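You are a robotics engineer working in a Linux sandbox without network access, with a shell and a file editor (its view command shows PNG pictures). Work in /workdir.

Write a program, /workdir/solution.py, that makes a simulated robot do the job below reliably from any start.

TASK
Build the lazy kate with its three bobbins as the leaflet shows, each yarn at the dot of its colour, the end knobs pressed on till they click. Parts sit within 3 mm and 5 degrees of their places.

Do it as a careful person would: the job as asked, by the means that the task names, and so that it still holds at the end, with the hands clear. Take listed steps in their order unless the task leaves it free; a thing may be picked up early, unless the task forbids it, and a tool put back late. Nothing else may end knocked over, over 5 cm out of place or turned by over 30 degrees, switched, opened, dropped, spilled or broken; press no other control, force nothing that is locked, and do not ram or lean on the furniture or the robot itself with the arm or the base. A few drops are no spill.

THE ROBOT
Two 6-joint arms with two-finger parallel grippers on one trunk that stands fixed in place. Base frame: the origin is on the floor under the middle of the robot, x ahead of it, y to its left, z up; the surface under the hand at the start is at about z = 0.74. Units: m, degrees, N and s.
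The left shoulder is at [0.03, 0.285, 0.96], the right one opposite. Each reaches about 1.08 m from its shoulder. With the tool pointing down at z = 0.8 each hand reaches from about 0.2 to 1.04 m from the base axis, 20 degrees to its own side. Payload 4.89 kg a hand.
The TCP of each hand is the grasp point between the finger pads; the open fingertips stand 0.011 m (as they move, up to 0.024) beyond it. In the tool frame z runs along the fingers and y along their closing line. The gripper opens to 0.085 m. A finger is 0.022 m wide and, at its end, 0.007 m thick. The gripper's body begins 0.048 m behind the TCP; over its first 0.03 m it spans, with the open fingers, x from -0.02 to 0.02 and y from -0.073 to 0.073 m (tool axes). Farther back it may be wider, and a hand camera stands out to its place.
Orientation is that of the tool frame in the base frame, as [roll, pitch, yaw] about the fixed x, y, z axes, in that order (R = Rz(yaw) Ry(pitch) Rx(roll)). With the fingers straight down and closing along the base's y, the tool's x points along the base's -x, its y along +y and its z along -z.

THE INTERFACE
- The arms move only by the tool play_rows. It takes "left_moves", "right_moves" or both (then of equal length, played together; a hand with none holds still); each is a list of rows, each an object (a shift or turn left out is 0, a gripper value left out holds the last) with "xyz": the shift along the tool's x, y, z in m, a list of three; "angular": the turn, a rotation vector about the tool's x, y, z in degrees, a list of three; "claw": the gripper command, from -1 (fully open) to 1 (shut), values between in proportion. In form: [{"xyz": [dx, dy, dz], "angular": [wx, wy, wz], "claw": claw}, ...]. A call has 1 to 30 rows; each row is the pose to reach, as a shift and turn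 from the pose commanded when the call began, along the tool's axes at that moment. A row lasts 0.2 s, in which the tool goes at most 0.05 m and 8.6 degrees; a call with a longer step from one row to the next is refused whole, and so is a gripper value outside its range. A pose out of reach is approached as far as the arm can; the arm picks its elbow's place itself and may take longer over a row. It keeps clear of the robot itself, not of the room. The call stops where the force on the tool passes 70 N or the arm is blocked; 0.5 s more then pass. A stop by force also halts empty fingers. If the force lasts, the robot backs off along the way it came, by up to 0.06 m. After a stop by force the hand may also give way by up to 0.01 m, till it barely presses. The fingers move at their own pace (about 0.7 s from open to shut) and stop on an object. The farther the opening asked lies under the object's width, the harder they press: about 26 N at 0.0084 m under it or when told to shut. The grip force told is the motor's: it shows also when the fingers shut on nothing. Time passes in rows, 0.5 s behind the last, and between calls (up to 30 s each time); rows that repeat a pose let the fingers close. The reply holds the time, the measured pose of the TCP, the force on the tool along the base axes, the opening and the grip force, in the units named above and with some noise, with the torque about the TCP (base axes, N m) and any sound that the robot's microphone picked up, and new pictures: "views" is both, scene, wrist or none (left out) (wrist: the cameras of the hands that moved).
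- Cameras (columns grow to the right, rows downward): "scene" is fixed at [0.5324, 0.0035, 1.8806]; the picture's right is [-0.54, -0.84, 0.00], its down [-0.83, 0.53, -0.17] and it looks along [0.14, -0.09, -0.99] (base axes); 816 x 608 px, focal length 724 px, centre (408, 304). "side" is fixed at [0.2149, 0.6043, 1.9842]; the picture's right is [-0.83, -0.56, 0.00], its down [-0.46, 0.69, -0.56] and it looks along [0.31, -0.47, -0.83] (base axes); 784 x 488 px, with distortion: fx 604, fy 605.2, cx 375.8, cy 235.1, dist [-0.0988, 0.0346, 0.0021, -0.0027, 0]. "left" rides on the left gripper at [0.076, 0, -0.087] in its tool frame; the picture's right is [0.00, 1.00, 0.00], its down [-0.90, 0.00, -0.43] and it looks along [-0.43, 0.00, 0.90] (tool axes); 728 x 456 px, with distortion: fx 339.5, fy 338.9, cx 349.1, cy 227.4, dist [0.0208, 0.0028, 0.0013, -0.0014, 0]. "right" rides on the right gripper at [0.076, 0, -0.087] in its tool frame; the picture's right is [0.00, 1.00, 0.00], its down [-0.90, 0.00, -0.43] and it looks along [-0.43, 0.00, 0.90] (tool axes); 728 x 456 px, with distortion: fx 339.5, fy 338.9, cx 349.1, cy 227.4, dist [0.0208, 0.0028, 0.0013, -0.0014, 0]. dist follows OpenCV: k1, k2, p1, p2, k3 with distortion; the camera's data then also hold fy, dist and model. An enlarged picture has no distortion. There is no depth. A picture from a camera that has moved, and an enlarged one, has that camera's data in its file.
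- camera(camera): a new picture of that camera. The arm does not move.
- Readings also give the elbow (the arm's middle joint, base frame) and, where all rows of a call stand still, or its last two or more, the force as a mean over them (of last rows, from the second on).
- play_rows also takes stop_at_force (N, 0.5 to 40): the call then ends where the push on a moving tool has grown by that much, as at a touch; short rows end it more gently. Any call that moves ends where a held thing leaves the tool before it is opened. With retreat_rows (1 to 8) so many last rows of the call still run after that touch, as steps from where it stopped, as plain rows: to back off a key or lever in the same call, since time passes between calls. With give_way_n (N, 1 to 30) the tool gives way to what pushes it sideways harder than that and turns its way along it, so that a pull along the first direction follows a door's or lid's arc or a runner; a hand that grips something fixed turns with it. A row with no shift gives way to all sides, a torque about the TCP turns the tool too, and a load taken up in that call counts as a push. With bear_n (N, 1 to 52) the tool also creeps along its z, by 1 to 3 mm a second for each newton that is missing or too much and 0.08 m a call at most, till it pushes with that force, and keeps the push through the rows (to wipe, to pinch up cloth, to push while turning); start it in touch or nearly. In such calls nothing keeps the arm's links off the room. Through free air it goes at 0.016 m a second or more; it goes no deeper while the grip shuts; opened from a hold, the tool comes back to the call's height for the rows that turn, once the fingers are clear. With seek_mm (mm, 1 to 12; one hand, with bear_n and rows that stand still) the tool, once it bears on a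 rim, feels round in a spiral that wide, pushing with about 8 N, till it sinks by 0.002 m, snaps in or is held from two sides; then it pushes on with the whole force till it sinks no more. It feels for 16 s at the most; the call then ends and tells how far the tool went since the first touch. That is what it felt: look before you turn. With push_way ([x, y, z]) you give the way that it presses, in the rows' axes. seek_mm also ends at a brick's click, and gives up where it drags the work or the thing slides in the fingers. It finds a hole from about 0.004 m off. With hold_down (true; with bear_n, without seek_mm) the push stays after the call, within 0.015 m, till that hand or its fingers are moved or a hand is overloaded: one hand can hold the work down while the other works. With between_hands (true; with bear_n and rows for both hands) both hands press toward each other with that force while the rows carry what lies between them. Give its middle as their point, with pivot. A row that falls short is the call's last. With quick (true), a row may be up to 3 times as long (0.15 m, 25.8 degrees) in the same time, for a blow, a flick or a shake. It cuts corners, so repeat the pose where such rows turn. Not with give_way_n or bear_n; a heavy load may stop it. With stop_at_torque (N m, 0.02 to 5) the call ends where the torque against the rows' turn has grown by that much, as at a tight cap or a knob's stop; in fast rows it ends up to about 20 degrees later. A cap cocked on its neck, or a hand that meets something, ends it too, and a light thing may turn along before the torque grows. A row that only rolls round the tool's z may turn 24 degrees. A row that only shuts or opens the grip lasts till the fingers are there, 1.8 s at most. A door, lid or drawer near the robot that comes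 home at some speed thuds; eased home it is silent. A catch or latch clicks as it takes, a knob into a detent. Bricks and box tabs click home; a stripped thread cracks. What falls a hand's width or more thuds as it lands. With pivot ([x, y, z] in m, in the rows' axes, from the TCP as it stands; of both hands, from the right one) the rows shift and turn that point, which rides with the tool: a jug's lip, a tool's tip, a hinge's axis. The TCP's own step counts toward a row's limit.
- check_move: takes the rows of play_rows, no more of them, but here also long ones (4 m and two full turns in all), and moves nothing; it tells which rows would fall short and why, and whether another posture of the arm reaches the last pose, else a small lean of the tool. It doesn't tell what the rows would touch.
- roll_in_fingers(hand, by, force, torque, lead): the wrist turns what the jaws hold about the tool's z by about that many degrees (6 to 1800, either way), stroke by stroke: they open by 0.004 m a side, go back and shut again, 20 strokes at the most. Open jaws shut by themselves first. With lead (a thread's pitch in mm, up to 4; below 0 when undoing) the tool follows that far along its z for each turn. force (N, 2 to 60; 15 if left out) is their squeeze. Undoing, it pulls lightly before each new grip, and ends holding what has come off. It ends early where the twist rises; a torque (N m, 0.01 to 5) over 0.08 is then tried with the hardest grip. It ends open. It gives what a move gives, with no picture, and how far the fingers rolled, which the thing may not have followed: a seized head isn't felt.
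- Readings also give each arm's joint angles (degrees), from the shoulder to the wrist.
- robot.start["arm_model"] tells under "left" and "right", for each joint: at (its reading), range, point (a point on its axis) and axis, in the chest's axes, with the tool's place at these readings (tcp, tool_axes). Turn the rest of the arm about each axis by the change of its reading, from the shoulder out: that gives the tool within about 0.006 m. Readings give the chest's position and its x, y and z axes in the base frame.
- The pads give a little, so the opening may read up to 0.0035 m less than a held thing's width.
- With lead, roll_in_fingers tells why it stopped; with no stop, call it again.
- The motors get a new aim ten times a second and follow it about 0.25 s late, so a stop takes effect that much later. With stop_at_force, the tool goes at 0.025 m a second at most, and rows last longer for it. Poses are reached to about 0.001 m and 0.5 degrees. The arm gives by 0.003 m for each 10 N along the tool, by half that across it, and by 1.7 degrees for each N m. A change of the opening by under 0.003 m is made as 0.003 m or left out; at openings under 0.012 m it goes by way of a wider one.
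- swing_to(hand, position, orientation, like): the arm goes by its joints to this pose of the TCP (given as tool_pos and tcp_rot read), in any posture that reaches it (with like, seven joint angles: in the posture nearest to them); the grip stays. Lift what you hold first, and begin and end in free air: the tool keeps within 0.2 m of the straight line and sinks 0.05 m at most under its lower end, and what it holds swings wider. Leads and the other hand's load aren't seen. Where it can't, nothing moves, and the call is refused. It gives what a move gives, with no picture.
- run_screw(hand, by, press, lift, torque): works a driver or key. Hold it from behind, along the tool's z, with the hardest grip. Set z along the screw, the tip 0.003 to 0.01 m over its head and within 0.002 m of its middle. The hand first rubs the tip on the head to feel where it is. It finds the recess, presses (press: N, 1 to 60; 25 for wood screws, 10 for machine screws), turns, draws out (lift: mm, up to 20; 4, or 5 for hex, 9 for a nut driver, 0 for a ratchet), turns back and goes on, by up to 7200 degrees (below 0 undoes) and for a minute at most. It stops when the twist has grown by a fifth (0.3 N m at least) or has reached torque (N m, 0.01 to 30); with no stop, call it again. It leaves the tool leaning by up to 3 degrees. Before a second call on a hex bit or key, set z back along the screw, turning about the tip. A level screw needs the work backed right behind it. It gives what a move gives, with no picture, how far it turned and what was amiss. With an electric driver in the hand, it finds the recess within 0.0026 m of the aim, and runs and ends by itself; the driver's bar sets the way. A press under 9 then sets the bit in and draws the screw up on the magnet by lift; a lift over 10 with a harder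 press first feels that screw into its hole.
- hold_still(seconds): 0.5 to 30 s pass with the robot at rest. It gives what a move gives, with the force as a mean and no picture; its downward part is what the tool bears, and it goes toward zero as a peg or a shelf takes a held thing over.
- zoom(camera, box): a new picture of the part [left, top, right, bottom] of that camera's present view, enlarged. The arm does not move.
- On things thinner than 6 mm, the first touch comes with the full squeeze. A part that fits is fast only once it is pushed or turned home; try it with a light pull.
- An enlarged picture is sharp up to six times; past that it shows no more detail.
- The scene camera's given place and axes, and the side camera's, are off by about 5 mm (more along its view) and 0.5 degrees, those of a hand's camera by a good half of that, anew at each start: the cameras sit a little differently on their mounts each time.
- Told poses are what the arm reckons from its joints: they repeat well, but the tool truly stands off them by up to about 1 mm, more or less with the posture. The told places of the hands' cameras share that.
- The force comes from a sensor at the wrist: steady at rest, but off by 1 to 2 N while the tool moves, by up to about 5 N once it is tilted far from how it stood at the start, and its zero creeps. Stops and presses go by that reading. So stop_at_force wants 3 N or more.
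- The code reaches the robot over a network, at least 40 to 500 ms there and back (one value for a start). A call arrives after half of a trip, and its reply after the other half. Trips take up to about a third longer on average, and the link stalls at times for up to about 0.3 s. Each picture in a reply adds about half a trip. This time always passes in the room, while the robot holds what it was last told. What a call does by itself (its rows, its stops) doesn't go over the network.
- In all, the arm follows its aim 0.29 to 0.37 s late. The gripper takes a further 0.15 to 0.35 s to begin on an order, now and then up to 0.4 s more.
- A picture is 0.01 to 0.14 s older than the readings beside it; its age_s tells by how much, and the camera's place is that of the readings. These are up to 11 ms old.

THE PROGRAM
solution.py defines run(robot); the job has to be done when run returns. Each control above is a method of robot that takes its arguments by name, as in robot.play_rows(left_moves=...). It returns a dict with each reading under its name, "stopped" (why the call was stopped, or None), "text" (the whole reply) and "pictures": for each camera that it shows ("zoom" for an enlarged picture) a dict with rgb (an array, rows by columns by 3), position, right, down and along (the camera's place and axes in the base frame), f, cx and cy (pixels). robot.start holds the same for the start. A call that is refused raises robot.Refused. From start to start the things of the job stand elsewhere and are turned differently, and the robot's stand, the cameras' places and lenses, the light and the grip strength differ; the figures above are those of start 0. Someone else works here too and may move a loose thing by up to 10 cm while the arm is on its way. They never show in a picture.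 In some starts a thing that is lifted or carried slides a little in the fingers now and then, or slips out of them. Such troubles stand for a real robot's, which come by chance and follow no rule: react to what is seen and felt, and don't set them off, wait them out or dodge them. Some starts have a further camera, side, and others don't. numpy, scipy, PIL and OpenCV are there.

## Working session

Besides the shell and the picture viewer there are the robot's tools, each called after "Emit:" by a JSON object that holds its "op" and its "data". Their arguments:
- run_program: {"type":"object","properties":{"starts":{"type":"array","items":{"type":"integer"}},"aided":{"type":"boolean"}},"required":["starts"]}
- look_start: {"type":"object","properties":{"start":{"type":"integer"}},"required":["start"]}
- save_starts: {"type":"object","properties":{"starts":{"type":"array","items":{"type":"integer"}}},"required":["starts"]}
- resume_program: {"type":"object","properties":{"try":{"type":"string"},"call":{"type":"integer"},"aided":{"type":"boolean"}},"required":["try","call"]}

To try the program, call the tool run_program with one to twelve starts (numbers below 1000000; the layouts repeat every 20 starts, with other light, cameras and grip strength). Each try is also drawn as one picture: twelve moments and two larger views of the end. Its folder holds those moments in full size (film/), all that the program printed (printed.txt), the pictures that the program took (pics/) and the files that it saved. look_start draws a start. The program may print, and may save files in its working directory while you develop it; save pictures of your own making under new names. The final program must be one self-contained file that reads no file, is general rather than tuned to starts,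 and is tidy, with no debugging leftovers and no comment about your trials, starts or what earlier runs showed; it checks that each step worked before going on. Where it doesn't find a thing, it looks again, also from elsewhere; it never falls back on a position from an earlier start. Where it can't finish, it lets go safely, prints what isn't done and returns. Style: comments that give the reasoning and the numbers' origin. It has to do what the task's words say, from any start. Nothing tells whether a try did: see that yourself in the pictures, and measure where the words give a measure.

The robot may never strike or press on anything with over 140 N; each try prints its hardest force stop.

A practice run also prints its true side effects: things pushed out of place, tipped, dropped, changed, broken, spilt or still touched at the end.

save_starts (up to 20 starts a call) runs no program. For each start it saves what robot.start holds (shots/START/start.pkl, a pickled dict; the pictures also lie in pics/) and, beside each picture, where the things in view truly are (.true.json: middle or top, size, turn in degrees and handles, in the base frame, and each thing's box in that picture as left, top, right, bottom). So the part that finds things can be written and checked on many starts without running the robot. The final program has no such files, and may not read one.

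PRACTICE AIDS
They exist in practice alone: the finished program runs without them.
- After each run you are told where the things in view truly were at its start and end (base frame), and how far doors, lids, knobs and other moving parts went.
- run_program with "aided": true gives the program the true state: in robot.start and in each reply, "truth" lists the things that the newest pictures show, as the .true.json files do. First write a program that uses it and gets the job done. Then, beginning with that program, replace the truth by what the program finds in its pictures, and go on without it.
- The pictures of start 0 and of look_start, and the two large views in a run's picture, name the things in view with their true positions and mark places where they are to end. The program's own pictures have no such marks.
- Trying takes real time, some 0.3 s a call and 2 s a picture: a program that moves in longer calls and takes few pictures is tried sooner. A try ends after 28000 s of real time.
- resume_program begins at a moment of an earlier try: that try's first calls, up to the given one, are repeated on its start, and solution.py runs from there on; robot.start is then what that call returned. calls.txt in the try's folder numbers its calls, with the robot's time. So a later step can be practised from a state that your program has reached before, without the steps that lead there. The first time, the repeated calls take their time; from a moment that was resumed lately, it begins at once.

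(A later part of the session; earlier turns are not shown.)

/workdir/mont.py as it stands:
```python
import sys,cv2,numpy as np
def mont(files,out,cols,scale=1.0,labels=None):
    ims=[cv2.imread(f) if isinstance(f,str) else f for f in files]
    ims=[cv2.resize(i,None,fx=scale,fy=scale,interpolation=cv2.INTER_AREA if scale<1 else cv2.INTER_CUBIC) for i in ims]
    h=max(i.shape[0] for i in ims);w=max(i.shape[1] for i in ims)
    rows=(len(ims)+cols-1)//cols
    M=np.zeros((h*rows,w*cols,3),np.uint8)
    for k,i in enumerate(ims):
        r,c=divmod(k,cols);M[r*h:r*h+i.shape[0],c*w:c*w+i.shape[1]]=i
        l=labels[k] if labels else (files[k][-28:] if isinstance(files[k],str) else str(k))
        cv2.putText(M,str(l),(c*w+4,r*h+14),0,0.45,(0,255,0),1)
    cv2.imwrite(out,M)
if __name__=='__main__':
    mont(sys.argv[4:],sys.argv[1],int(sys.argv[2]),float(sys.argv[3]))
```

```bash
cd /workdir && cat src/d_survey.py; ls runs/009_start21/pics
```

```text
# --------------------------------------------------------------- surveying

# Tints are (log red/green, log blue/green, log brightness) less the table's own, which takes
# out each camera's colour cast and exposure. Mean and spread, as sampled from pictures.
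TINTS = {
    "table": ((0, 0, 0), (0.05, 0.07, 0.25)),
    "shadow": ((0.03, 0, -0.6), (0.06, 0.09, 0.25)),
    "teal": ((-0.33, 0.38, -0.05), (0.06, 0.07, 0.25)),
    "cherry": ((0.22, -0.11, -0.05), (0.07, 0.1, 0.25)),
    "walnut": ((0.14, 0.08, -0.38), (0.07, 0.09, 0.2)),
    "maple": ((-0.09, 0.08, 0.35), (0.05, 0.07, 0.15)),
    "black": ((-0.2, 0.33, -0.85), (0.12, 0.1, 0.25)),
    "white": ((-0.22, 0.34, 0.5), (0.07, 0.08, 0.2)),
    "red": ((1.05, 0.37, -0.65), (0.3, 0.15, 0.35)),
    "yellow": ((-0.03, -1.0, -0.2), (0.1, 0.3, 0.35)),
    "blue": ((-0.75, 1.05, -0.45), (0.18, 0.22, 0.35)),
}
COLOURS = {"base": "cherry", "bar": "cherry", "thick tray": "teal", "thin tray": "teal", "washer": "black",
           "whorl": "walnut", "flange": "maple", "knob": "white", **{yarn + " core": yarn for yarn in YARNS}}

TABLE_LEVEL = 0.74          # as the task tells; measured again on the base
CELL = 2.5 * MM
CELLS = np.stack(np.meshgrid(np.arange(0.36, 1.12, CELL), np.arange(-0.72, 0.7, CELL),
                             TABLE_LEVEL + 0.025, indexing="ij"), -1)[:, :, 0]      # all that the hands reach


def tint_of(rgb):
    log = np.log(rgb + 6)       # lifted, so that grain in the dark is no colour
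    return np.stack([log[..., 0] - log[..., 1], log[..., 2] - log[..., 1], log.mean(-1)], -1)


def grown(mask, cells):
    return cv2.dilate(mask.astype(np.uint8), cv2.getStructuringElement(cv2.MORPH_ELLIPSE, (2 * cells + 1,) * 2)) > 0


def stencil(mask):
    """Weights that give 1 for a patch of just this shape: colour inside counts for it, colour round it against."""
    rim = grown(mask, 4) & ~grown(mask, 1)
    return (mask / max(mask.sum(), 1) - 0.6 * rim / max(rim.sum(), 1)).astype(np.float32)


class Chart:
    """A picture redrawn as a plan of the table, with each cell's chance of having each colour."""

    def __init__(self, view):
        self.view = view
        self.pixels = view.project(CELLS)
        self.seen = view.contains(self.pixels) & ~view.hidden(CELLS)
        tints = tint_of(view.sample(cv2.GaussianBlur(view.rgb, (0, 0), 0.7), self.pixels))
        warm = tints[self.seen & (tints[..., 1] < -0.2)][::7]
        table = np.median(warm, axis=0) if len(warm) else np.zeros(3)
        for _ in range(8):      # the table's tint is the commonest of the warm ones
            weight = np.exp(-np.sum(((warm - table) / TINTS["table"][1]) ** 2, -1) / 2) + 1e-12
            table = weight @ warm / weight.sum() if len(warm) else table
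        odds = {name: (1 + np.sum(((tints - table - mean) / spread) ** 2, -1) / 6) ** -4.5
                for name, (mean, spread) in TINTS.items()}
        total = sum(odds.values()) + 1e-3       # with a little left for "none of these"
        self.chance = {name: (odd / total * self.seen).astype(np.float32) for name, odd in odds.items()}

    def cell_of(self, points):
        """The (row, column) behind or in front of which the camera sees each point."""
        return (self.view.at_height(points, CELLS[0, 0, 2]) - CELLS[0, 0])[..., :2] / CELL

    def cover(self, thing, corner, size):
        """Which cells of a window the thing covers in the picture."""
        hull = cv2.convexHull(((self.cell_of(thing.hull) - corner)[:, ::-1] * 16).astype(np.int32))
        return cv2.fillPoly(np.zeros(size, np.uint8), [hull], 255, cv2.LINE_AA, shift=4) > 200

    def erase(self, thing, margin=2, colours=TINTS):
        covered = grown(self.cover(thing, 0, self.seen.shape), margin)
        for colour in colours:
            self.chance[colour][covered] = 0

    def overlay(self, thing, slack):
        """The thing shifted by up to slack cells so that it covers its colour best, scored by that."""
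        cells = self.cell_of(thing.hull)
        corner = cells.min(0).astype(int) - 5
        size = cells.max(0).astype(int) + 6 - corner
        rows, columns = [np.clip(np.arange(c - slack, c + s + slack), 0, n - 1) for c, s, n in zip(corner, size, self.seen.shape)]
        fill = cv2.matchTemplate(self.chance[COLOURS[thing.name]][np.ix_(rows, columns)],
                                 stencil(self.cover(thing, corner, size)), cv2.TM_CCORR)
        shift = (np.array(np.unravel_index(fill.argmax(), fill.shape)) - slack) * CELL
        return Thing(thing.name, thing.pose.shifted([*shift, 0]), float(fill.max()))

    def peaks(self, name, count):
        """Up to count places (point, heading) where a patch has this thing's colour and footprint."""
        shape = SHAPES[name]
        ticks = np.arange(-int(np.hypot(*shape.half[:2]) / CELL) - 5, int(np.hypot(*shape.half[:2]) / CELL) + 6) * CELL
        around = np.stack(np.meshgrid(ticks, ticks, 0, indexing="ij"), -1)[:, :, 0]
        headings = np.arange(0, 180, 5) if isinstance(shape, Board) else [0]
        fills = []
        for yaw in headings:
            footprint = shape.distance(around @ turn(UP, yaw) + shape.middle) < 0
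            fills.append(cv2.filter2D(self.chance[COLOURS[name]], -1, stencil(footprint), borderType=cv2.BORDER_CONSTANT))
        fill, best = np.max(fills, axis=0), np.argmax(fills, axis=0)
        found = []
        while len(found) < count and fill.max() > 0.15:
            at = np.unravel_index(fill.argmax(), fill.shape)
            found.append((CELLS[at], headings[best[at]]))
            fill[np.linalg.norm(CELLS - CELLS[at], axis=-1) < 0.9 * max(shape.width, shape.height)] = 0
        return found

    def leaflet(self, level):
        """The leaflet stands behind the work, on the near edge of the largest white patch."""
        white = (self.chance["white"] > 0.5) & (CELLS[..., 0] > 0.7)
        count, labels, stats, _ = cv2.connectedComponentsWithStats(
            cv2.morphologyEx(white.astype(np.uint8), cv2.MORPH_CLOSE, np.ones((3, 3))))
        if count < 2 or stats[1:, cv2.CC_STAT_AREA].max() * CELL ** 2 < 0.004:
            return None
        patch = CELLS[labels == 1 + stats[1:, cv2.CC_STAT_AREA].argmax()]
        hull = cv2.approxPolyDP(cv2.convexHull(patch[:, :2].astype(np.float32)), 5 * MM, True)[:, 0]
        near = np.argmin(np.roll(hull, -1, axis=0)[:, 1] - hull[:, 1])      # the hull runs anticlockwise
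        left, right = [self.view.at_height(np.r_[hull[i % len(hull)], patch[0, 2]], level) for i in (near, near + 1)]
        R = turn(UP, heading(right - left)) @ turn([1, 0, 0], LEAFLET_LEAN)
        return Thing("leaflet", Pose((left + right) / 2 + R[:, 1] * LEAFLET.half[1], R))


def resting(shape, R, point, floor):
    """The pose of orientation R that has the shape's middle over point and its lowest part on floor."""
    if isinstance(shape, Board):
        drop = abs(R[2]) @ shape.half
    else:
        drop = abs(R[2, 2]) * shape.half[2] + np.hypot(*R[2, :2]) * shape.radius
    return Pose(np.r_[point[:2], floor + drop] - R @ shape.middle, R)


def lying(yaw):
    """On its side, with its top toward yaw."""
    return turn(UP, yaw) @ turn([0, 1, 0], 90)


class Table:
    """What is known to stand where."""

    def __init__(self):
        self.level = TABLE_LEVEL
        self.base = None
        self.leaflet = None
        self.trays = []
        self.loose = []
        self.built = {}         # (name, place): pose in the base's axes

    def kate(self):
        return [Thing("base", self.base)] + [Thing(name, self.base * pose) for (name, _), pose in self.built.items()]

    def things(self):
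        return self.kate() + self.trays + self.loose + ([self.leaflet] if self.leaflet else [])

    def floors(self, point, doubt):
        """The levels on which a thing that is within doubt of point may rest."""
        levels, on_table = [], True
        for board in self.trays + ([Thing("base", self.base)] if self.base else []):
            gap = outside(abs(board.pose.inverse()(point) - board.shape.middle)[:2] - board.shape.half[:2])
            levels += [self.level + board.shape.height] * int(gap < doubt)
            on_table &= gap > -doubt
        return levels + [self.level] * int(on_table)

    def missing(self, name):
        return (1 if name == "bar" or name.endswith("core") else 3) - sum(built == name for built, _ in self.built)

    def find(self, chart, name, count):
        """The best count patches of this thing's colour whose edges fit its shape too."""
        view, shape, found = chart.view, SHAPES[name], []
        for point, yaw in chart.peaks(name, count + 2):
            if isinstance(shape, Board):
                turns = [turn(UP, yaw + by + half) for by in (-3, -1.5, 0, 1.5, 3) for half in (0, 180)[:1 + (shape is BASE)]]
            else:
                turns = [np.eye(3)] + [lying(yaw) for yaw in range(0, 180, 12) if shape is CORE]
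            loose = shape not in (BASE, THICK_TRAY, THIN_TRAY)
            guesses = []
            for R, floor in itertools.product(turns, self.floors(point, 40 * MM) if loose else [self.level]):
                middle = view.at_height(point, resting(shape, R, point, floor)(shape.middle)[2])
                guess = chart.overlay(Thing(name, resting(shape, R, middle, floor)), 8)
                guess.score -= 0.2 * (loose and floor not in self.floors(guess.middle, 2 * MM))
                guesses.append(guess)
            fill = max(guess.score for guess in guesses)
            step = max(MM, view.pixel_size(point))
            pose, score = search([view], shape, [g.pose for g in guesses if g.score > fill - 0.06], grid(5 * MM, step), step)
            pose, _ = refine([view], shape, pose, [2 * MM, 2 * MM, 0, 0, 0, 4], (2, 1.5, 1.5))
            found.append(Thing(name, pose, score * fill))
        kept = []
        for thing in sorted(found, key=lambda thing: -thing.score):
            if thing.score > PLAUSIBLE and all(other.distance(thing.middle) > 0 for other in kept):
                kept.append(thing)
        return kept[:count]

    def find_rods(self, view):
        """Polished rods have no colour of their own. The tray's sockets say where to look for them,
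        and as the tray looks alike when turned half round, the edges seen there say on which side first."""
        shape, rods = rod_top(ROD.height - SOCKET_DEPTH), []
        for tray, half in itertools.product([tray for tray in self.trays if tray.shape is THICK_TRAY], (0, 180)):
            poses = [Pose(socket + UP * shape.height) for socket in (tray.pose * Pose(R=turn(UP, half)))(SOCKETS)]
            step = view.pixel_size(poses[0].p) / 2
            scores = [search([view], shape, [pose], grid(3 * MM, step), step)[1] for pose in poses]
            rods += [Thing("rod", pose, (score + max(scores)) / 2) for pose, score in zip(poses, scores)]
        return rods

    def find_base(self, chart):
        """Take the chart's word for the base where that is unknown or no longer fits its known place."""
        step = chart.view.pixel_size(CELLS[150, 280])

        def score(pose):
            return search([chart.view], BASE, [pose], grid(4 * MM, step), step)[1]

        for found in self.find(chart, "base", 1):
            if self.base is None:
                self.base = found.pose
            elif np.linalg.norm(found.middle - self.base(BASE.middle)) > 8 * MM and score(found.pose) > score(self.base):
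                R = found.pose.R @ turn(UP, 0 if found.pose.R[:, 0] @ self.base.R[:, 0] > 0 else 180)
                self.base = resting(BASE, R, found.middle, self.level)

    def free_spots(self, near):
        """Points between the trays and the base, where there is surely table, the nearest first."""
        corners = np.concatenate([thing.hull[:, :2] for thing in self.trays + self.kate()[:1]])
        outline = cv2.convexHull(corners.astype(np.float32))
        spots = [spot for spot in CELLS[::8, ::8].reshape(-1, 3) if cv2.pointPolygonTest(outline, tuple(spot[:2]), True) > 35 * MM]
        return sorted(spots, key=lambda spot: np.linalg.norm(spot[:2] - near))

    def survey(self, chart):
        """Replace what is known by what the chart shows, as far as it sees."""
        def out_of_sight(thing):
            return not chart.view.contains(chart.view.project(thing.middle), 20) or chart.view.hidden(thing.middle)

        self.leaflet = self.leaflet or chart.leaflet(self.level)
        if self.leaflet:
            chart.erase(self.leaflet, 4)
        for name in ("thick tray", "thin tray"):
            if not any(tray.name == name and out_of_sight(tray) for tray in self.trays):
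                self.trays = [tray for tray in self.trays if tray.name != name] + self.find(chart, name, 1)
        base, *built = self.kate()
        chart.erase(base, colours=["cherry"])
        for thing in built:
            chart.erase(thing)
        self.loose = [thing for thing in self.loose if out_of_sight(thing)]
        for name in ("washer", "whorl", "flange", "bar", "knob", *[yarn + " core" for yarn in YARNS]):
            if self.missing(name):
                self.loose += self.find(chart, name, self.missing(name))
        if self.missing("rod") and not any(thing.name == "rod" for thing in self.loose):
            self.loose += self.find_rods(chart.view)


PLAUSIBLE = 0.1
000_left.json
000_left.png
000_right.json
000_right.png
000_scene.json
000_scene.png
000_side.json
000_side.png
004_scene.json
004_scene.png
007_zoom.json
007_zoom.png
009_zoom.json
009_zoom.png
012_zoom.json
012_zoom.png
014_zoom.json
014_zoom.png
017_zoom.json
017_zoom.png
021_zoom.json
021_zoom.png
024_zoom.json
024_zoom.png
026_zoom.json
026_zoom.png
029_zoom.json
029_zoom.png
031_zoom.json
031_zoom.png
034_scene.json
034_scene.png
038_zoom.json
038_zoom.png
041_zoom.json
041_zoom.png
048_zoom.json
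048_zoom.png
049_zoom.json
049_zoom.png
057_left.json
057_left.png
058_zoom.json
058_zoom.png
060_zoom.json
060_zoom.png
062_zoom.json
062_zoom.png
067_left.json
067_left.png
068_zoom.json
068_zoom.png
071_zoom.json
071_zoom.png
072_zoom.json
072_zoom.png
```

```bash
cd /workdir && python mont.py v/a.png 2 1.0 runs/009_start21/pics/{048,060,071,041}_zoom.png
```

```text
(no output)
```

View /workdir/v/a.png

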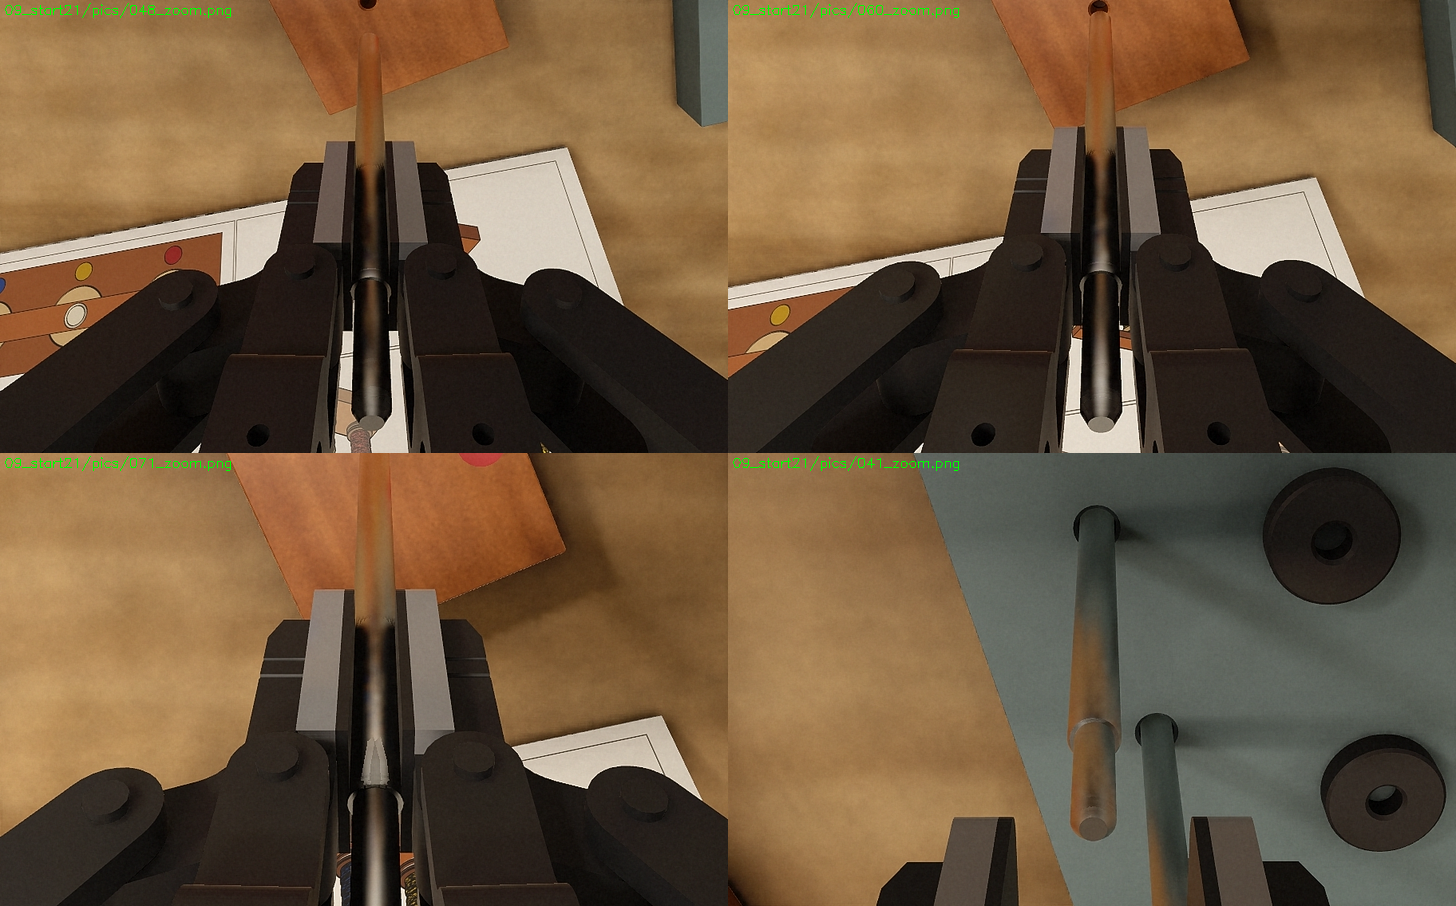

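```bash
cd /workdir && for s in 39 37 29; do echo START $s; grep -E "^==|^!!|gauge|lower depth|pick \[ ?-?[0-9.]+ +-?[0-9.]+ +-?[0-9.]+\] \[" runs/009_start$s/log.txt | cut -c1-110; done | head -330
```

```text
START 39
== add ['rod', 0]
    fit gauge 0.48 [ 0.5873 -0.0178  0.9782] d [0.6 0.4 0. ] lean [0.  0.3] n1 0.0s
    fit gauge 0.51 [ 0.59   -0.0178  0.9824] d [3.3 0.4 4.2] lean [1.6 0.3] n33 0.2s
    gauge [ -0.4   0.4 -37. ] [0.1 0.1]
    lower depth 21.6 of 24.0 off [-0.   0.2]
== add ['rod', 1]
    fit gauge 0.43 [ 0.6614 -0.0773  0.9761] d [ 1.   0.8 -2.3] lean [-0.3  0.1] n1 0.0s
    fit gauge 0.45 [ 0.6507 -0.0782  0.9862] d [-9.6 -0.1  7.8] lean [-3.  -0.3] n33 0.2s
    gauge [ -0.9   0.8 -34.6] [0.1 0.1]
    lower depth 23.9 of 24.0 off [-0.2 -0.4]
== add ['rod', 2]
    fit gauge 0.42 [ 0.7309 -0.1363  0.9789] d [-0.2  0.7  0. ] lean [-0.  -0.4] n1 0.0s
    fit gauge 0.39 [ 0.7308 -0.137   0.9652] d [ -0.2  -0.1 -13.6] lean [-0.5 -6.4] n33 0.2s
    gauge [ -0.6   0.2 -37.3] [ 0.2 -0.1]
    lower depth 21.7 of 24.0 off [-0.1  0.3]
== add ['washer', 0]
    pick [-0.5 -0.  16.6] [-0.  0.]
    fit gauge 0.59 [ 0.6215 -0.0171  0.9425] d [-0.   0.5  1.9] lean [ 0.3 -0.4] n1 0.0s
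    fit gauge 0.31 [ 0.6226 -0.0177  0.9376] d [ 1.1 -0.2 -3.1] lean [-14.7  -0.3] n5 0.1s
    gauge [-0.5  0.5 14.7] [-0.3 -0.3]
    lower depth 67.9 of 68.0 off [-0.3  0.2]
== add ['washer', 1]
    pick [-0.3 -0.  16.2] [0.1 0. ]
    fit gauge 0.58 [ 0.6956 -0.0776  0.9424] d [0.2 0.7 0.4] lean [ 0.5 -0.7] n1 0.0s
    fit gauge 0.28 [ 0.6969 -0.0785  0.937 ] d [ 1.5 -0.2 -5. ] lean [-14.4   0. ] n5 0.1s
    gauge [-0.5  0.7 15.8] [-0.4 -0.7]
    lower depth 70.6 of 70.0 off [-0.3 -0.2]
== add ['washer', 2]
    pick [ 1.1  0.  15.6] [-0.2  0. ]
    fit gauge 0.57 [ 0.7676 -0.1389  0.9412] d [ 0.  -0.3  0.3] lean [0.5 0.1] n1 0.0s
    fit gauge 0.34 [ 0.7676 -0.1386  0.9375] d [ 0.  -0.1 -3.4] lean [-14.3   0.2] n5 0.1s
    gauge [ 1.  -0.3 15.3] [-0.4  0.2]
    lower depth 68.2 of 68.0 off [ 0.3 -0.1]
== add ['whorl', 0]
    pick [-0.2 -0.   7.4] [ 0.2 -0. ]
    fit gauge 0.58 [ 0.6216 -0.0179  0.9463] d [ 0.2 -0.7 -0.5] lean [ 0. -0.] n1 0.0s
    fit gauge 0.58 [ 0.6218 -0.0179  0.9459] d [ 0.4 -0.7 -0.8] lean [-0.5  0.1] n9 0.1s
    gauge [-0.4 -0.7  7.9] [ 0.2 -0.1]
    lower depth 67.5 of 67.0 off [-0.1  0.8]
== add ['whorl', 1]
    pick [ 0.2 -0.   7.9] [-0.1  0. ]
    fit gauge 0.57 [ 0.6956 -0.0779  0.9459] d [ 0.2 -0.5 -0.8] lean [-0.1  0. ] n1 0.0s
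    fit gauge 0.56 [ 0.6957 -0.0779  0.9458] d [ 0.3 -0.5 -1. ] lean [-0.2  0. ] n9 0.1s
    gauge [ 0.  -0.5  8.7] [-0.   0.2]
    lower depth 66.8 of 67.0 off [-0.6  0.2]
== add ['whorl', 2]
    pick [0.1 0.  7.8] [-0.2 -0. ]
    fit gauge 0.60 [ 0.7694 -0.1382  0.9446] d [ 0.2 -0.5 -1. ] lean [ 0.3 -0.3] n1 0.0s
    fit gauge 0.58 [ 0.7694 -0.1382  0.9444] d [ 0.3 -0.5 -1.2] lean [-0.1 -0.2] n9 0.1s
    gauge [-0.2 -0.5  8.8] [-0.3 -0.6]
    lower depth 67.9 of 67.0 off [-0.4 -0.1]
== add ['red core', 0]
    pick [-0.3 -0.  -2.5] [-0. -0.]
    fit gauge 0.58 [ 0.6218 -0.0175  1.0039] d [-0.2 -0.6  0.1] lean [-0.  -0.1] n1 0.0s
    fit gauge 0.58 [ 0.6217 -0.0175  1.004 ] d [-0.3 -0.6  0.2] lean [-0.1 -0.1] n19 0.1s
    gauge [-0.1 -0.6 -2.6] [0.1 0.2]
    lower depth 106.7 of 109.0 off [-0.7  0.3]
== add ['yellow core', 1]
    pick [ 0.5 -0.  -3.5] [-0.1  0. ]
    fit gauge 0.52 [ 0.695  -0.0779  1.0016] d [-0.  -0.5 -0.3] lean [-0.5 -0.2] n1 0.0s
    fit gauge 0.50 [ 0.6948 -0.0779  1.0018] d [-0.3 -0.5 -0. ] lean [-1.  -0.5] n17 0.1s
    gauge [ 0.5 -0.5 -3.3] [ 0.4 -0.1]
    lower depth 105.6 of 109.0 off [-0.3  0.4]
== add ['blue core', 2]
    pick [-0.1 -0.  -2.5] [-0.1  0. ]
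    fit gauge 0.51 [ 0.7686 -0.1382  1.0021] d [-0.  -0.6 -0.6] lean [ 0.  -0.3] n1 0.0s
    fit gauge 0.56 [ 0.7672 -0.1381  1.0032] d [-1.5 -0.5  0.5] lean [-0.9  0. ] n19 0.1s
    gauge [-0.1 -0.6 -1.8] [-0.1 -0.2]
    lower depth 106.8 of 109.0 off [0.2 0.4]
== add ['flange', 0]
    pick [ 0.1  0.  11.4] [-0.  0.]
    fit gauge 0.56 [ 0.622  -0.0167  0.9418] d [ 0.7 -0.5 -0.8] lean [0.3 0.3] n1 0.0s
    fit gauge 0.33 [ 0.6227 -0.0166  0.9402] d [ 1.5 -0.4 -2.4] lean [-10.2  -0.1] n9 0.1s
    gauge [-0.6 -0.5 12.2] [-0.   0.2]
    lower depth 37.4 of 39.0 off [-0.3 -0.3]
== add ['flange', 1]
    pick [-0.7  0.  11.8] [ 0.1 -0. ]
    fit gauge 0.62 [ 0.6939 -0.0774  0.9429] d [-0.  -0.3 -0.2] lean [-0.1  0.2] n1 0.0s
    fit gauge 0.62 [ 0.694  -0.0774  0.9428] d [ 0.1 -0.2 -0.3] lean [-0.3  0.2] n9 0.1s
    gauge [-0.7 -0.3 12. ] [0.1 0.4]
    lower depth 37.4 of 39.0 off [ 0.3 -0.3]
== add ['flange', 2]
    pick [-0.6 -0.  11.1] [0.1 0. ]
    fit gauge 0.52 [ 0.7676 -0.1383  0.9431] d [ 0.1 -0.3 -0.3] lean [-0.1 -0. ] n1 0.0s
    fit gauge 0.56 [ 0.7677 -0.1383  0.943 ] d [ 0.2 -0.3 -0.4] lean [-0.3  0. ] n9 0.1s
    gauge [-0.7 -0.3 11.4] [0.2 0.1]
    lower depth 37.4 of 39.0 off [0.1 0.4]
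== add ['bar', 1]
    pick [-0.5  0.  13.6] [-0. -0.]
    fit gauge 0.60 [ 0.6934 -0.0603  0.9446] d [-0.3  0.2  0.3] lean [-0.1  0.3] n1 0.0s
    fit gauge 0.60 [ 0.6935 -0.0604  0.9444] d [-0.1  0.1  0.1] lean [ 0.9 -0.5] n37 0.2s
    gauge [-0.2 -0.  13.3] [ 0.3 -0.1]
    lower depth 25.5 of 29.0 off [0.2 0.3]
== add ['knob', 0]
    pick [ 0.  -0.   8.8] [0.1 0. ]
    fit gauge 0.63 [ 0.6216 -0.0168  0.9523] d [0.3 0.7 0.9] lean [0.1 0.3] n1 0.0s
    fit gauge 0.43 [ 0.615  -0.0174  0.9575] d [-6.4  0.1  6. ] lean [-15.4  -1.4] n5 0.1s
    gauge [-0.3  0.7  8. ] [-0.   0.4]
    lower depth 10.6 of 14.0 off [-0.4  0.4]
== press [0]
== add ['knob', 1]
    pick [-0.3  0.   8.3] [-0.  0.]
    fit gauge 0.60 [ 0.6958 -0.0766  0.9522] d [ 0.4  0.7 -0.1] lean [ 0.1 -0. ] n1 0.0s
    fit gauge 0.39 [ 0.6885 -0.0772  0.9578] d [-7.   0.1  5.5] lean [-16.2  -1.5] n5 0.1s
    gauge [-0.6  0.7  8.4] [-0.1  0.1]
    lower depth 11.5 of 14.0 off [-0.7 -0.2]
== press [1]
== add ['knob', 2]
    pick [-4.1  0.   9.7] [-14.6  -0. ]
    fit gauge 0.60 [ 0.7678 -0.1375  0.9524] d [ 0.5  0.5 -0.2] lean [-0.1 -0.2] n1 0.0s
    fit gauge 0.37 [ 0.773  -0.1377  0.9484] d [ 5.7  0.4 -4.2] lean [13.   0.1] n5 0.1s
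    gauge [-4.5  0.5 10. ] [-14.7  -0.4]
    lower depth 11.2 of 14.0 off [-0.3 -0.1]
== press [2]
!! press the left arm did not arrive: None
== press [2]
!! press a knob did not click
== press [2]
!! press a knob did not click
START 37
== add ['rod', 0]
    pick [-15.7  -0.  -34.7] [-14.8  -0. ]
    fit gauge 0.45 [ 0.8439 -0.0167  0.9801] d [0.1 0.5 2.4] lean [ 0.4 -0.1] n1 0.0s
    fit gauge 0.49 [ 0.8547 -0.0169  0.9734] d [10.9  0.2 -4.3] lean [ 3.2 -0.2] n33 0.2s
    gauge [-16.5   0.5 -37.1] [-15.1  -0. ]
    lower depth 19.6 of 24.0 off [0.4 0.2]
== add ['rod', 1]
    fit gauge 0.43 [0.7535 0.0155 0.9786] d [0.6 0.6 0.1] lean [-0.1  0. ] n1 0.0s
    fit gauge 0.39 [0.7392 0.0151 0.9836] d [-13.7   0.2   5.1] lean [-6.9 -0.1] n33 0.2s
    gauge [ -0.2   0.6 -37.2] [-0.1  0. ]
    lower depth 21.6 of 24.0 off [-0.5 -0.1]
== add ['rod', 2]
    fit gauge 0.48 [0.6624 0.0453 0.9809] d [-0.4  0.7  1.6] lean [-0.1  0.3] n1 0.0s
    fit gauge 0.40 [0.652  0.0447 0.9831] d [-10.8   0.1   3.8] lean [-3.8  0. ] n33 0.2s
    gauge [  0.7   0.7 -38.8] [0.3 0.1]
    lower depth 20.1 of 24.0 off [-0.3 -0.2]
== add ['washer', 0]
!! pick the fingers did not close on the washer
!! add the fingers did not close on the washer
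== add ['washer', 0]
!! pick the fingers did not close on the washer
!! add the fingers did not close on the washer
== add ['washer', 0]
!! pick the fingers did not close on the washer
!! add the fingers did not close on the washer
START 29
== add ['rod', 0]
    pick [ -0.4   0.  -37.1] [-0.  0.]
    fit gauge 0.42 [ 0.7598 -0.0741  0.9773] d [ 1.1  0.5 -2.3] lean [-0.2 -0.1] n1 0.0s
    fit gauge 0.43 [ 0.7432 -0.0743  0.9655] d [-15.6   0.3 -14. ] lean [-10.1  -0.2] n33 0.3s
    gauge [ -1.5   0.4 -34.8] [0.2 0. ]
    lower depth 24.1 of 24.0 off [-0.6  0.4]
== add ['rod', 1]
    pick [ -0.   -0.  -36.7] [ 0.1 -0. ]
    fit gauge 0.40 [ 0.6716 -0.0358  0.9766] d [ 0.7  0.8 -2.2] lean [-0.2 -0. ] n1 0.0s
    fit gauge 0.38 [ 0.6572 -0.0372  0.9729] d [-13.6  -0.6  -5.9] lean [-6.3 -0.7] n33 0.2s
    gauge [ -0.7   0.8 -34.5] [ 0.3 -0. ]
    lower depth 24.1 of 24.0 off [-0.6 -0.2]
== add ['rod', 2]
    fit gauge 0.47 [0.5847 0.0036 0.9773] d [ 0.9  0.3 -1.4] lean [-0.   0.1] n1 0.0s
    fit gauge 0.37 [0.5677 0.0033 0.9647] d [-16.1   0.  -14. ] lean [-9.3 -0. ] n33 0.2s
    gauge [ -0.7   0.3 -35.3] [ 0.2 -0. ]
    lower depth 23.1 of 24.0 off [-0.6 -0.1]
== add ['washer', 0]
    pick [ 0.2  0.  16.7] [-0.2  0. ]
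    fit gauge 0.62 [ 0.7758 -0.0435  0.943 ] d [-0.   0.3  1.9] lean [-0.4  0.6] n1 0.0s
    fit gauge 0.40 [ 0.7744 -0.046   0.9434] d [-1.4 -2.3  2.3] lean [ -6.8 -11.5] n5 0.1s
    gauge [-0.   0.2 14.8] [-0.6  0.5]
    lower depth 68.4 of 68.0 off [-0.8 -0.2]
== add ['washer', 1]
    pick [-0.4 -0.  16.5] [ 0. -0.]
    fit gauge 0.61 [ 0.7056 -0.0355  0.9435] d [-0.4  0.4  1.2] lean [ 0.7 -0.2] n1 0.0s
    fit gauge 0.39 [ 0.704  -0.0356  0.9419] d [-2.1  0.4 -0.4] lean [-15.2  -0.2] n5 0.1s
    gauge [ 0.1  0.4 15.3] [-0.7 -0.4]
    lower depth 68.2 of 68.0 off [-0.5 -0.6]
== add ['washer', 2]
!! pick the fingers did not close on the washer
!! add the fingers did not close on the washer
== add ['washer', 2]
    pick [ 0.4 -0.  16.6] [0. 0.]
    fit gauge 0.62 [0.6192 0.0047 0.9425] d [0.1 0.7 0.1] lean [-0.1  1.1] n1 0.0s
    fit gauge 0.39 [0.6179 0.0044 0.9406] d [-1.2  0.4 -1.8] lean [-15.6  -0.4] n5 0.1s
    gauge [ 0.3  0.7 16.5] [0.2 0.9]
    lower depth 69.7 of 70.0 off [ 0.3 -0.2]
== add ['whorl', 0]
    pick [ 0.6 -0.   7.7] [-0.2  0. ]
    fit gauge 0.60 [ 0.794  -0.0745  0.9459] d [ 0.5 -0.2 -0.6] lean [0.6 0.1] n1 0.0s
    fit gauge 0.61 [ 0.7941 -0.0745  0.9458] d [ 0.6 -0.2 -0.7] lean [0.4 0.2] n9 0.1s
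    gauge [ 0.1 -0.2  8.3] [-0.6  0.1]
    lower depth 66.7 of 67.0 off [-0.3 -0.2]
== add ['whorl', 1]
    pick [-0.1  0.   7.7] [ 0. -0.]
    fit gauge 0.56 [ 0.7076 -0.0349  0.9465] d [-0.3  0.1  0.6] lean [0.1 0.4] n1 0.0s
    fit gauge 0.55 [ 0.7076 -0.0349  0.9465] d [-0.2  0.1  0.5] lean [-0.1  0.4] n9 0.1s
    gauge [0.1 0.1 7.1] [-0.   0.3]
    lower depth 65.4 of 65.0 off [-0.4  0.1]
== add ['whorl', 2]
    pick [0.5 0.  7.6] [ 0.1 -0. ]
    fit gauge 0.58 [0.6199 0.004  0.9461] d [0.3 0.  0. ] lean [0.3 0.3] n1 0.0s
    fit gauge 0.57 [0.62   0.004  0.9457] d [ 0.4  0.  -0.4] lean [-0.5  0.3] n9 0.1s
    gauge [0.3 0.  7.5] [-0.2  0.3]
    lower depth 67.1 of 67.0 off [-0.6 -0.3]
== add ['red core', 0]
    pick [ 0.7 -0.  -2.8] [ 0. -0.]
    fit gauge 0.53 [ 0.792  -0.0745  1.0022] d [ 0.7  0.2 -0.8] lean [-0.3 -0. ] n1 0.0s
    fit gauge 0.54 [ 0.7918 -0.0746  1.0023] d [ 0.5  0.1 -0.6] lean [-0.5 -0.1] n19 0.1s
    gauge [ 0.   0.2 -2.1] [ 0.3 -0. ]
    lower depth 106.4 of 109.0 off [-0.8 -0.2]
== add ['yellow core', 1]
    pick [ 0.4 -0.  -2.8] [0. 0.]
    fit gauge 0.53 [ 0.7047 -0.0363  1.0017] d [ 0.5 -0.1 -0.9] lean [-0.1 -0.4] n1 0.0s
    fit gauge 0.53 [ 0.7024 -0.0363  1.0039] d [-1.7 -0.1  1.3] lean [-1.5  0.3] n19 0.2s
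    gauge [-0.2 -0.1 -1.9] [ 0.1 -0.2]
    lower depth 106.8 of 109.0 off [-0.7  0. ]
== add ['blue core', 2]
    pick [-35.4  -0.    8.3] [-57.3  -0. ]
== put_down [2]
    pick [-15.3   0.   -7.9] [-39.3  -0. ]
== put_down [2]
    pick [ 0.2 -0.  -3.4] [-0.2  0. ]
    fit gauge 0.53 [0.62   0.004  1.0026] d [ 0.1  0.2 -0.1] lean [-0.2 -0.1] n1 0.0s
    fit gauge 0.54 [0.6192 0.004  1.0034] d [-0.7  0.2  0.6] lean [-0.3  0.8] n17 0.1s
    gauge [ 0.1  0.2 -3.2] [ 0.2 -0. ]
    lower depth 106.9 of 109.0 off [-1.   0.2]
== add ['flange', 0]
    pick [-0.3  0.  11.9] [0.1 0. ]
    fit gauge 0.51 [ 0.7934 -0.0747  0.942 ] d [ 0.3  0.  -0. ] lean [0.2 0.2] n1 0.0s
    fit gauge 0.51 [ 0.7936 -0.0747  0.9416] d [ 0.6  0.  -0.4] lean [-0.3  0.2] n9 0.1s
    gauge [-0.6  0.  11.9] [-0.   0.1]
    lower depth 36.5 of 39.0 off [-0.1 -0.3]
== add ['flange', 1]
    pick [ 0.1 -0.  11.4] [0.1 0. ]
    fit gauge 0.56 [ 0.7053 -0.0358  0.9433] d [-0.   0.1  0.5] lean [-0.3  0. ] n1 0.0s
    fit gauge 0.54 [ 0.7054 -0.0358  0.943 ] d [0.1 0.1 0.2] lean [-0.6 -0. ] n9 0.1s
    gauge [ 0.1  0.1 10.9] [0.1 0. ]
    lower depth 36.5 of 39.0 off [0.1 0.3]
== add ['flange', 2]
    pick [-0.7 -0.  11.3] [0.2 0. ]
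    fit gauge 0.52 [0.6197 0.0043 0.9417] d [0.1 0.1 0.3] lean [-0.2  0.4] n1 0.0s
    fit gauge 0.27 [0.6197 0.0043 0.9407] d [ 0.   0.1 -0.7] lean [ 7.1 -0. ] n9 0.1s
    gauge [-0.7  0.1 11. ] [0.4 0.4]
    lower depth 36.4 of 39.0 off [-0.8 -0.1]
== add ['bar', 1]
    pick [ 0.1 -0.  13.3] [-0.1  0. ]
    fit gauge 0.54 [ 0.6998 -0.0093  0.9457] d [-0.   0.7  0.2] lean [-0.1  0.2] n1 0.0s
    fit gauge 0.39 [ 0.6976 -0.0088  0.9489] d [-2.2  1.2  3.3] lean [-4.8  2.3] n37 0.1s
    gauge [ 0.4  0.6 13.1] [0.1 0. ]
    lower depth 25.9 of 29.0 off [-0.1  0.4]
== add ['knob', 0]
    pick [-0.5 -0.   8.8] [0.1 0. ]
    fit gauge 0.50 [ 0.7738 -0.0442  0.9522] d [-0.3  0.7 -0.2] lean [-0. -0.] n1 0.0s
    fit gauge 0.26 [ 0.7757 -0.0422  0.9392] d [  1.7   2.8 -13.1] lean [ -7.2 -13.1] n5 0.1s
    gauge [-0.9  0.6  9. ] [ 0.1 -0.2]
    lower depth 12.0 of 14.0 off [-0.5  0.3]
== press [0]
!! press the left arm did not arrive: None
== press [0]
!! press a knob did not click
== press [0]
!! press a knob did not click
```

```bash
cd /workdir && cat dv.py mont.py t_held.py; cat runs/009_start21/calls.txt | sed -n 40,56p | cut -c1-200; cat runs/009_start21/pics/048_zoom.json
```

```text
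import numpy as np, cv2, json, pickle
from scipy.spatial.transform import Rotation as Rot
np.set_printoptions(precision=4,suppress=True,linewidth=200)
def loadpic(f):
    d=json.load(open(f.replace('.png','.json')));d['rgb']=cv2.imread(f)[:,:,::-1].copy();return d
class V:
    def __init__(s,d):
        s.rgb=d['rgb'];s.C=np.array(d['position'],float);s.A=np.array([d['right'],d['down'],d['along']],float).T
        s.f=np.array([d['f'],d.get('fy',d['f'])]);s.c=np.array([d['cx'],d['cy']]);s.dist=d.get('dist')
    def proj(s,P):
        q=(np.asarray(P)-s.C)@s.A;x=q[...,0]/q[...,2];y=q[...,1]/q[...,2]
        if s.dist is not None:
            k1,k2,p1,p2,k3=s.dist;r=x*x+y*y;g=1+r*(k1+r*(k2+r*k3))
            x,y=x*g+2*p1*x*y+p2*(r+2*x*x),y*g+p1*(r+2*y*y)+2*p2*x*y
        return np.stack([x,y],-1)*s.f+s.c
    def plane(s,uv,z):
        d=s.A@np.r_[(np.array(uv)-s.c)/s.f,1];return s.C+d*(z-s.C[2])/d[2]
    def ortho(s,c,half,res,ex=(1,0,0),ey=(0,1,0)):
        g=np.arange(-half,half+1e-9,res);X,Y=np.meshgrid(g,g)
        uv=s.proj(np.array(c)+X[...,None]*np.array(ex)+Y[...,None]*np.array(ey)).astype(np.float32)
        return cv2.remap(s.rgb,uv[...,0],uv[...,1],cv2.INTER_CUBIC)
import glob,re
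def truth(s):
    T={}
    for f in glob.glob(f'/workdir/shots/{s%20}/pics/*.true.json'):
        for t in json.load(open(f))['things']: T[(t['name'],tuple(t['centre']))]=t
    return list(T.values())
def draw(view,items,crop=None,k=1):
    im=cv2.resize(view.rgb[:,:,::-1].astype(np.uint8),None,fx=k,fy=k,interpolation=cv2.INTER_CUBIC);allp=[]
    for shape,pose in items:
        _,px,_=view.edges_of(shape,pose);allp.append(px)
        for u in px: cv2.circle(im,tuple(int(round(x*16)) for x in (u+0.5)*k-0.5),10,(0,255,0),-1,cv2.LINE_AA,4)
    if crop and len(np.concatenate(allp)):
        a=np.concatenate(allp)*k;lo=np.maximum(a.min(0)-crop,0).astype(int);hi=(a.max(0)+crop).astype(int);im=im[lo[1]:hi[1],lo[0]:hi[0]]
    return im
import sys,cv2,numpy as np
def mont(files,out,cols,scale=1.0,labels=None):
    ims=[cv2.imread(f) if isinstance(f,str) else f for f in files]
    ims=[cv2.resize(i,None,fx=scale,fy=scale,interpolation=cv2.INTER_AREA if scale<1 else cv2.INTER_CUBIC) for i in ims]
    h=max(i.shape[0] for i in ims);w=max(i.shape[1] for i in ims)
    rows=(len(ims)+cols-1)//cols
    M=np.zeros((h*rows,w*cols,3),np.uint8)
    for k,i in enumerate(ims):
        r,c=divmod(k,cols);M[r*h:r*h+i.shape[0],c*w:c*w+i.shape[1]]=i
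        l=labels[k] if labels else (files[k][-28:] if isinstance(files[k],str) else str(k))
        cv2.putText(M,str(l),(c*w+4,r*h+14),0,0.45,(0,255,0),1)
    cv2.imwrite(out,M)
if __name__=='__main__':
    mont(sys.argv[4:],sys.argv[1],int(sys.argv[2]),float(sys.argv[3]))
from t_prof import *
CAM=None
def P(n,m): 
    v=View(loadpic(f'runs/006_start0/pics/{n}_zoom.png'),m)
    return v
def toolof(v,side):
    s=pickle.load(open('shots/0/start.pkl','rb'));st=View(s['pictures'][side])
    tool=Pose(s[side+'_tool_pos'],Rotation.from_euler('xyz',s[side+'_tcp_rot'],degrees=True).as_matrix())
    return v.told*(tool.inverse()*st.told).inverse()
flip=np.diag([-1.,1,-1])
cases=[(123,'left',WASHER,[0.1,0.06,16.5-1],0.030),(150,'left',WASHER,[-0.23,-0.07,15.9-1],0.030),(175,'left',WASHER,[-0.3,0.14,15.9-1],0.030),
(260,'right',CORE,[0.05,0,-2.6],0.042),(283,'right',CORE,[-0.44,-0.3,-3],0.042),(303,'right',CORE,[-0.4,-0.13,-1],0.042),
(421,'left',KNOB,[0.8,-0.35,8.5],0.023),(447,'left',KNOB,[0.5,0,9.2],0.023),(475,'left',KNOB,[0.1,0.5,8.6],0.023),
(200,'right',WHORL,[0,-0.2,7.8],0.056),(325,'right',FLANGE,[0.3,0,11.1],0.056),(347,'right',FLANGE,[0.2,0,12.2],0.056)]
ims=[]
for n,side,shape,h,w in cases:
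    v=P(n,ML if side=='left' else MR);T=toolof(v,side)
    v.blockers=[(FINGER,T*Pose([0,sg*(w/2+0.007),tip_reach(w)])) for sg in(-1,1)]
    g=T*Pose(np.array(h)*MM,flip)
    p,sc=search([v],shape,[g],grid(0.002,0.0004,np.eye(3)),0.0004)
    p,sh=refine([v],shape,p,[.002,.002,.002,2,2,2]);n_=T.inverse()*p
    print(n,h,n_.p*1000,np.degrees(n_.axis[:2]),round(sc,2),round(sh,2))
    v.rgb=255*(v.rgb/255)**0.6
    im=draw(v,[(shape,p)],25);ims.append(cv2.resize(im,None,fx=470/max(im.shape[:2]),fy=470/max(im.shape[:2]),interpolation=cv2.INTER_CUBIC))
mont(ims,'v/a.png',4)
40 84.9 s play_rows
41 86.5 s play_rows
42 88.2 s play_rows
43 91.9 s play_rows
44 92.3 s camera
45 93.6 s zoom
46 96.9 s play_rows
47 97.3 s zoom
48 98.2 s zoom
49 100.5 s play_rows
50 103.7 s play_rows
51 107.6 s play_rows
52 108.0 s camera
53 109.2 s zoom
54 112.6 s play_rows
55 113.0 s zoom
56 113.9 s zoom
{"position": [0.6483, 0.1297, 1.0276], "right": [-0.0012, 1.0, 0.0026], "down": [0.9034, -0.0001, 0.4289], "along": [0.4289, 0.0028, -0.9034], "f": 553.8, "cx": 372.3, "cy": 84.3, "age_s": 0.081}
```

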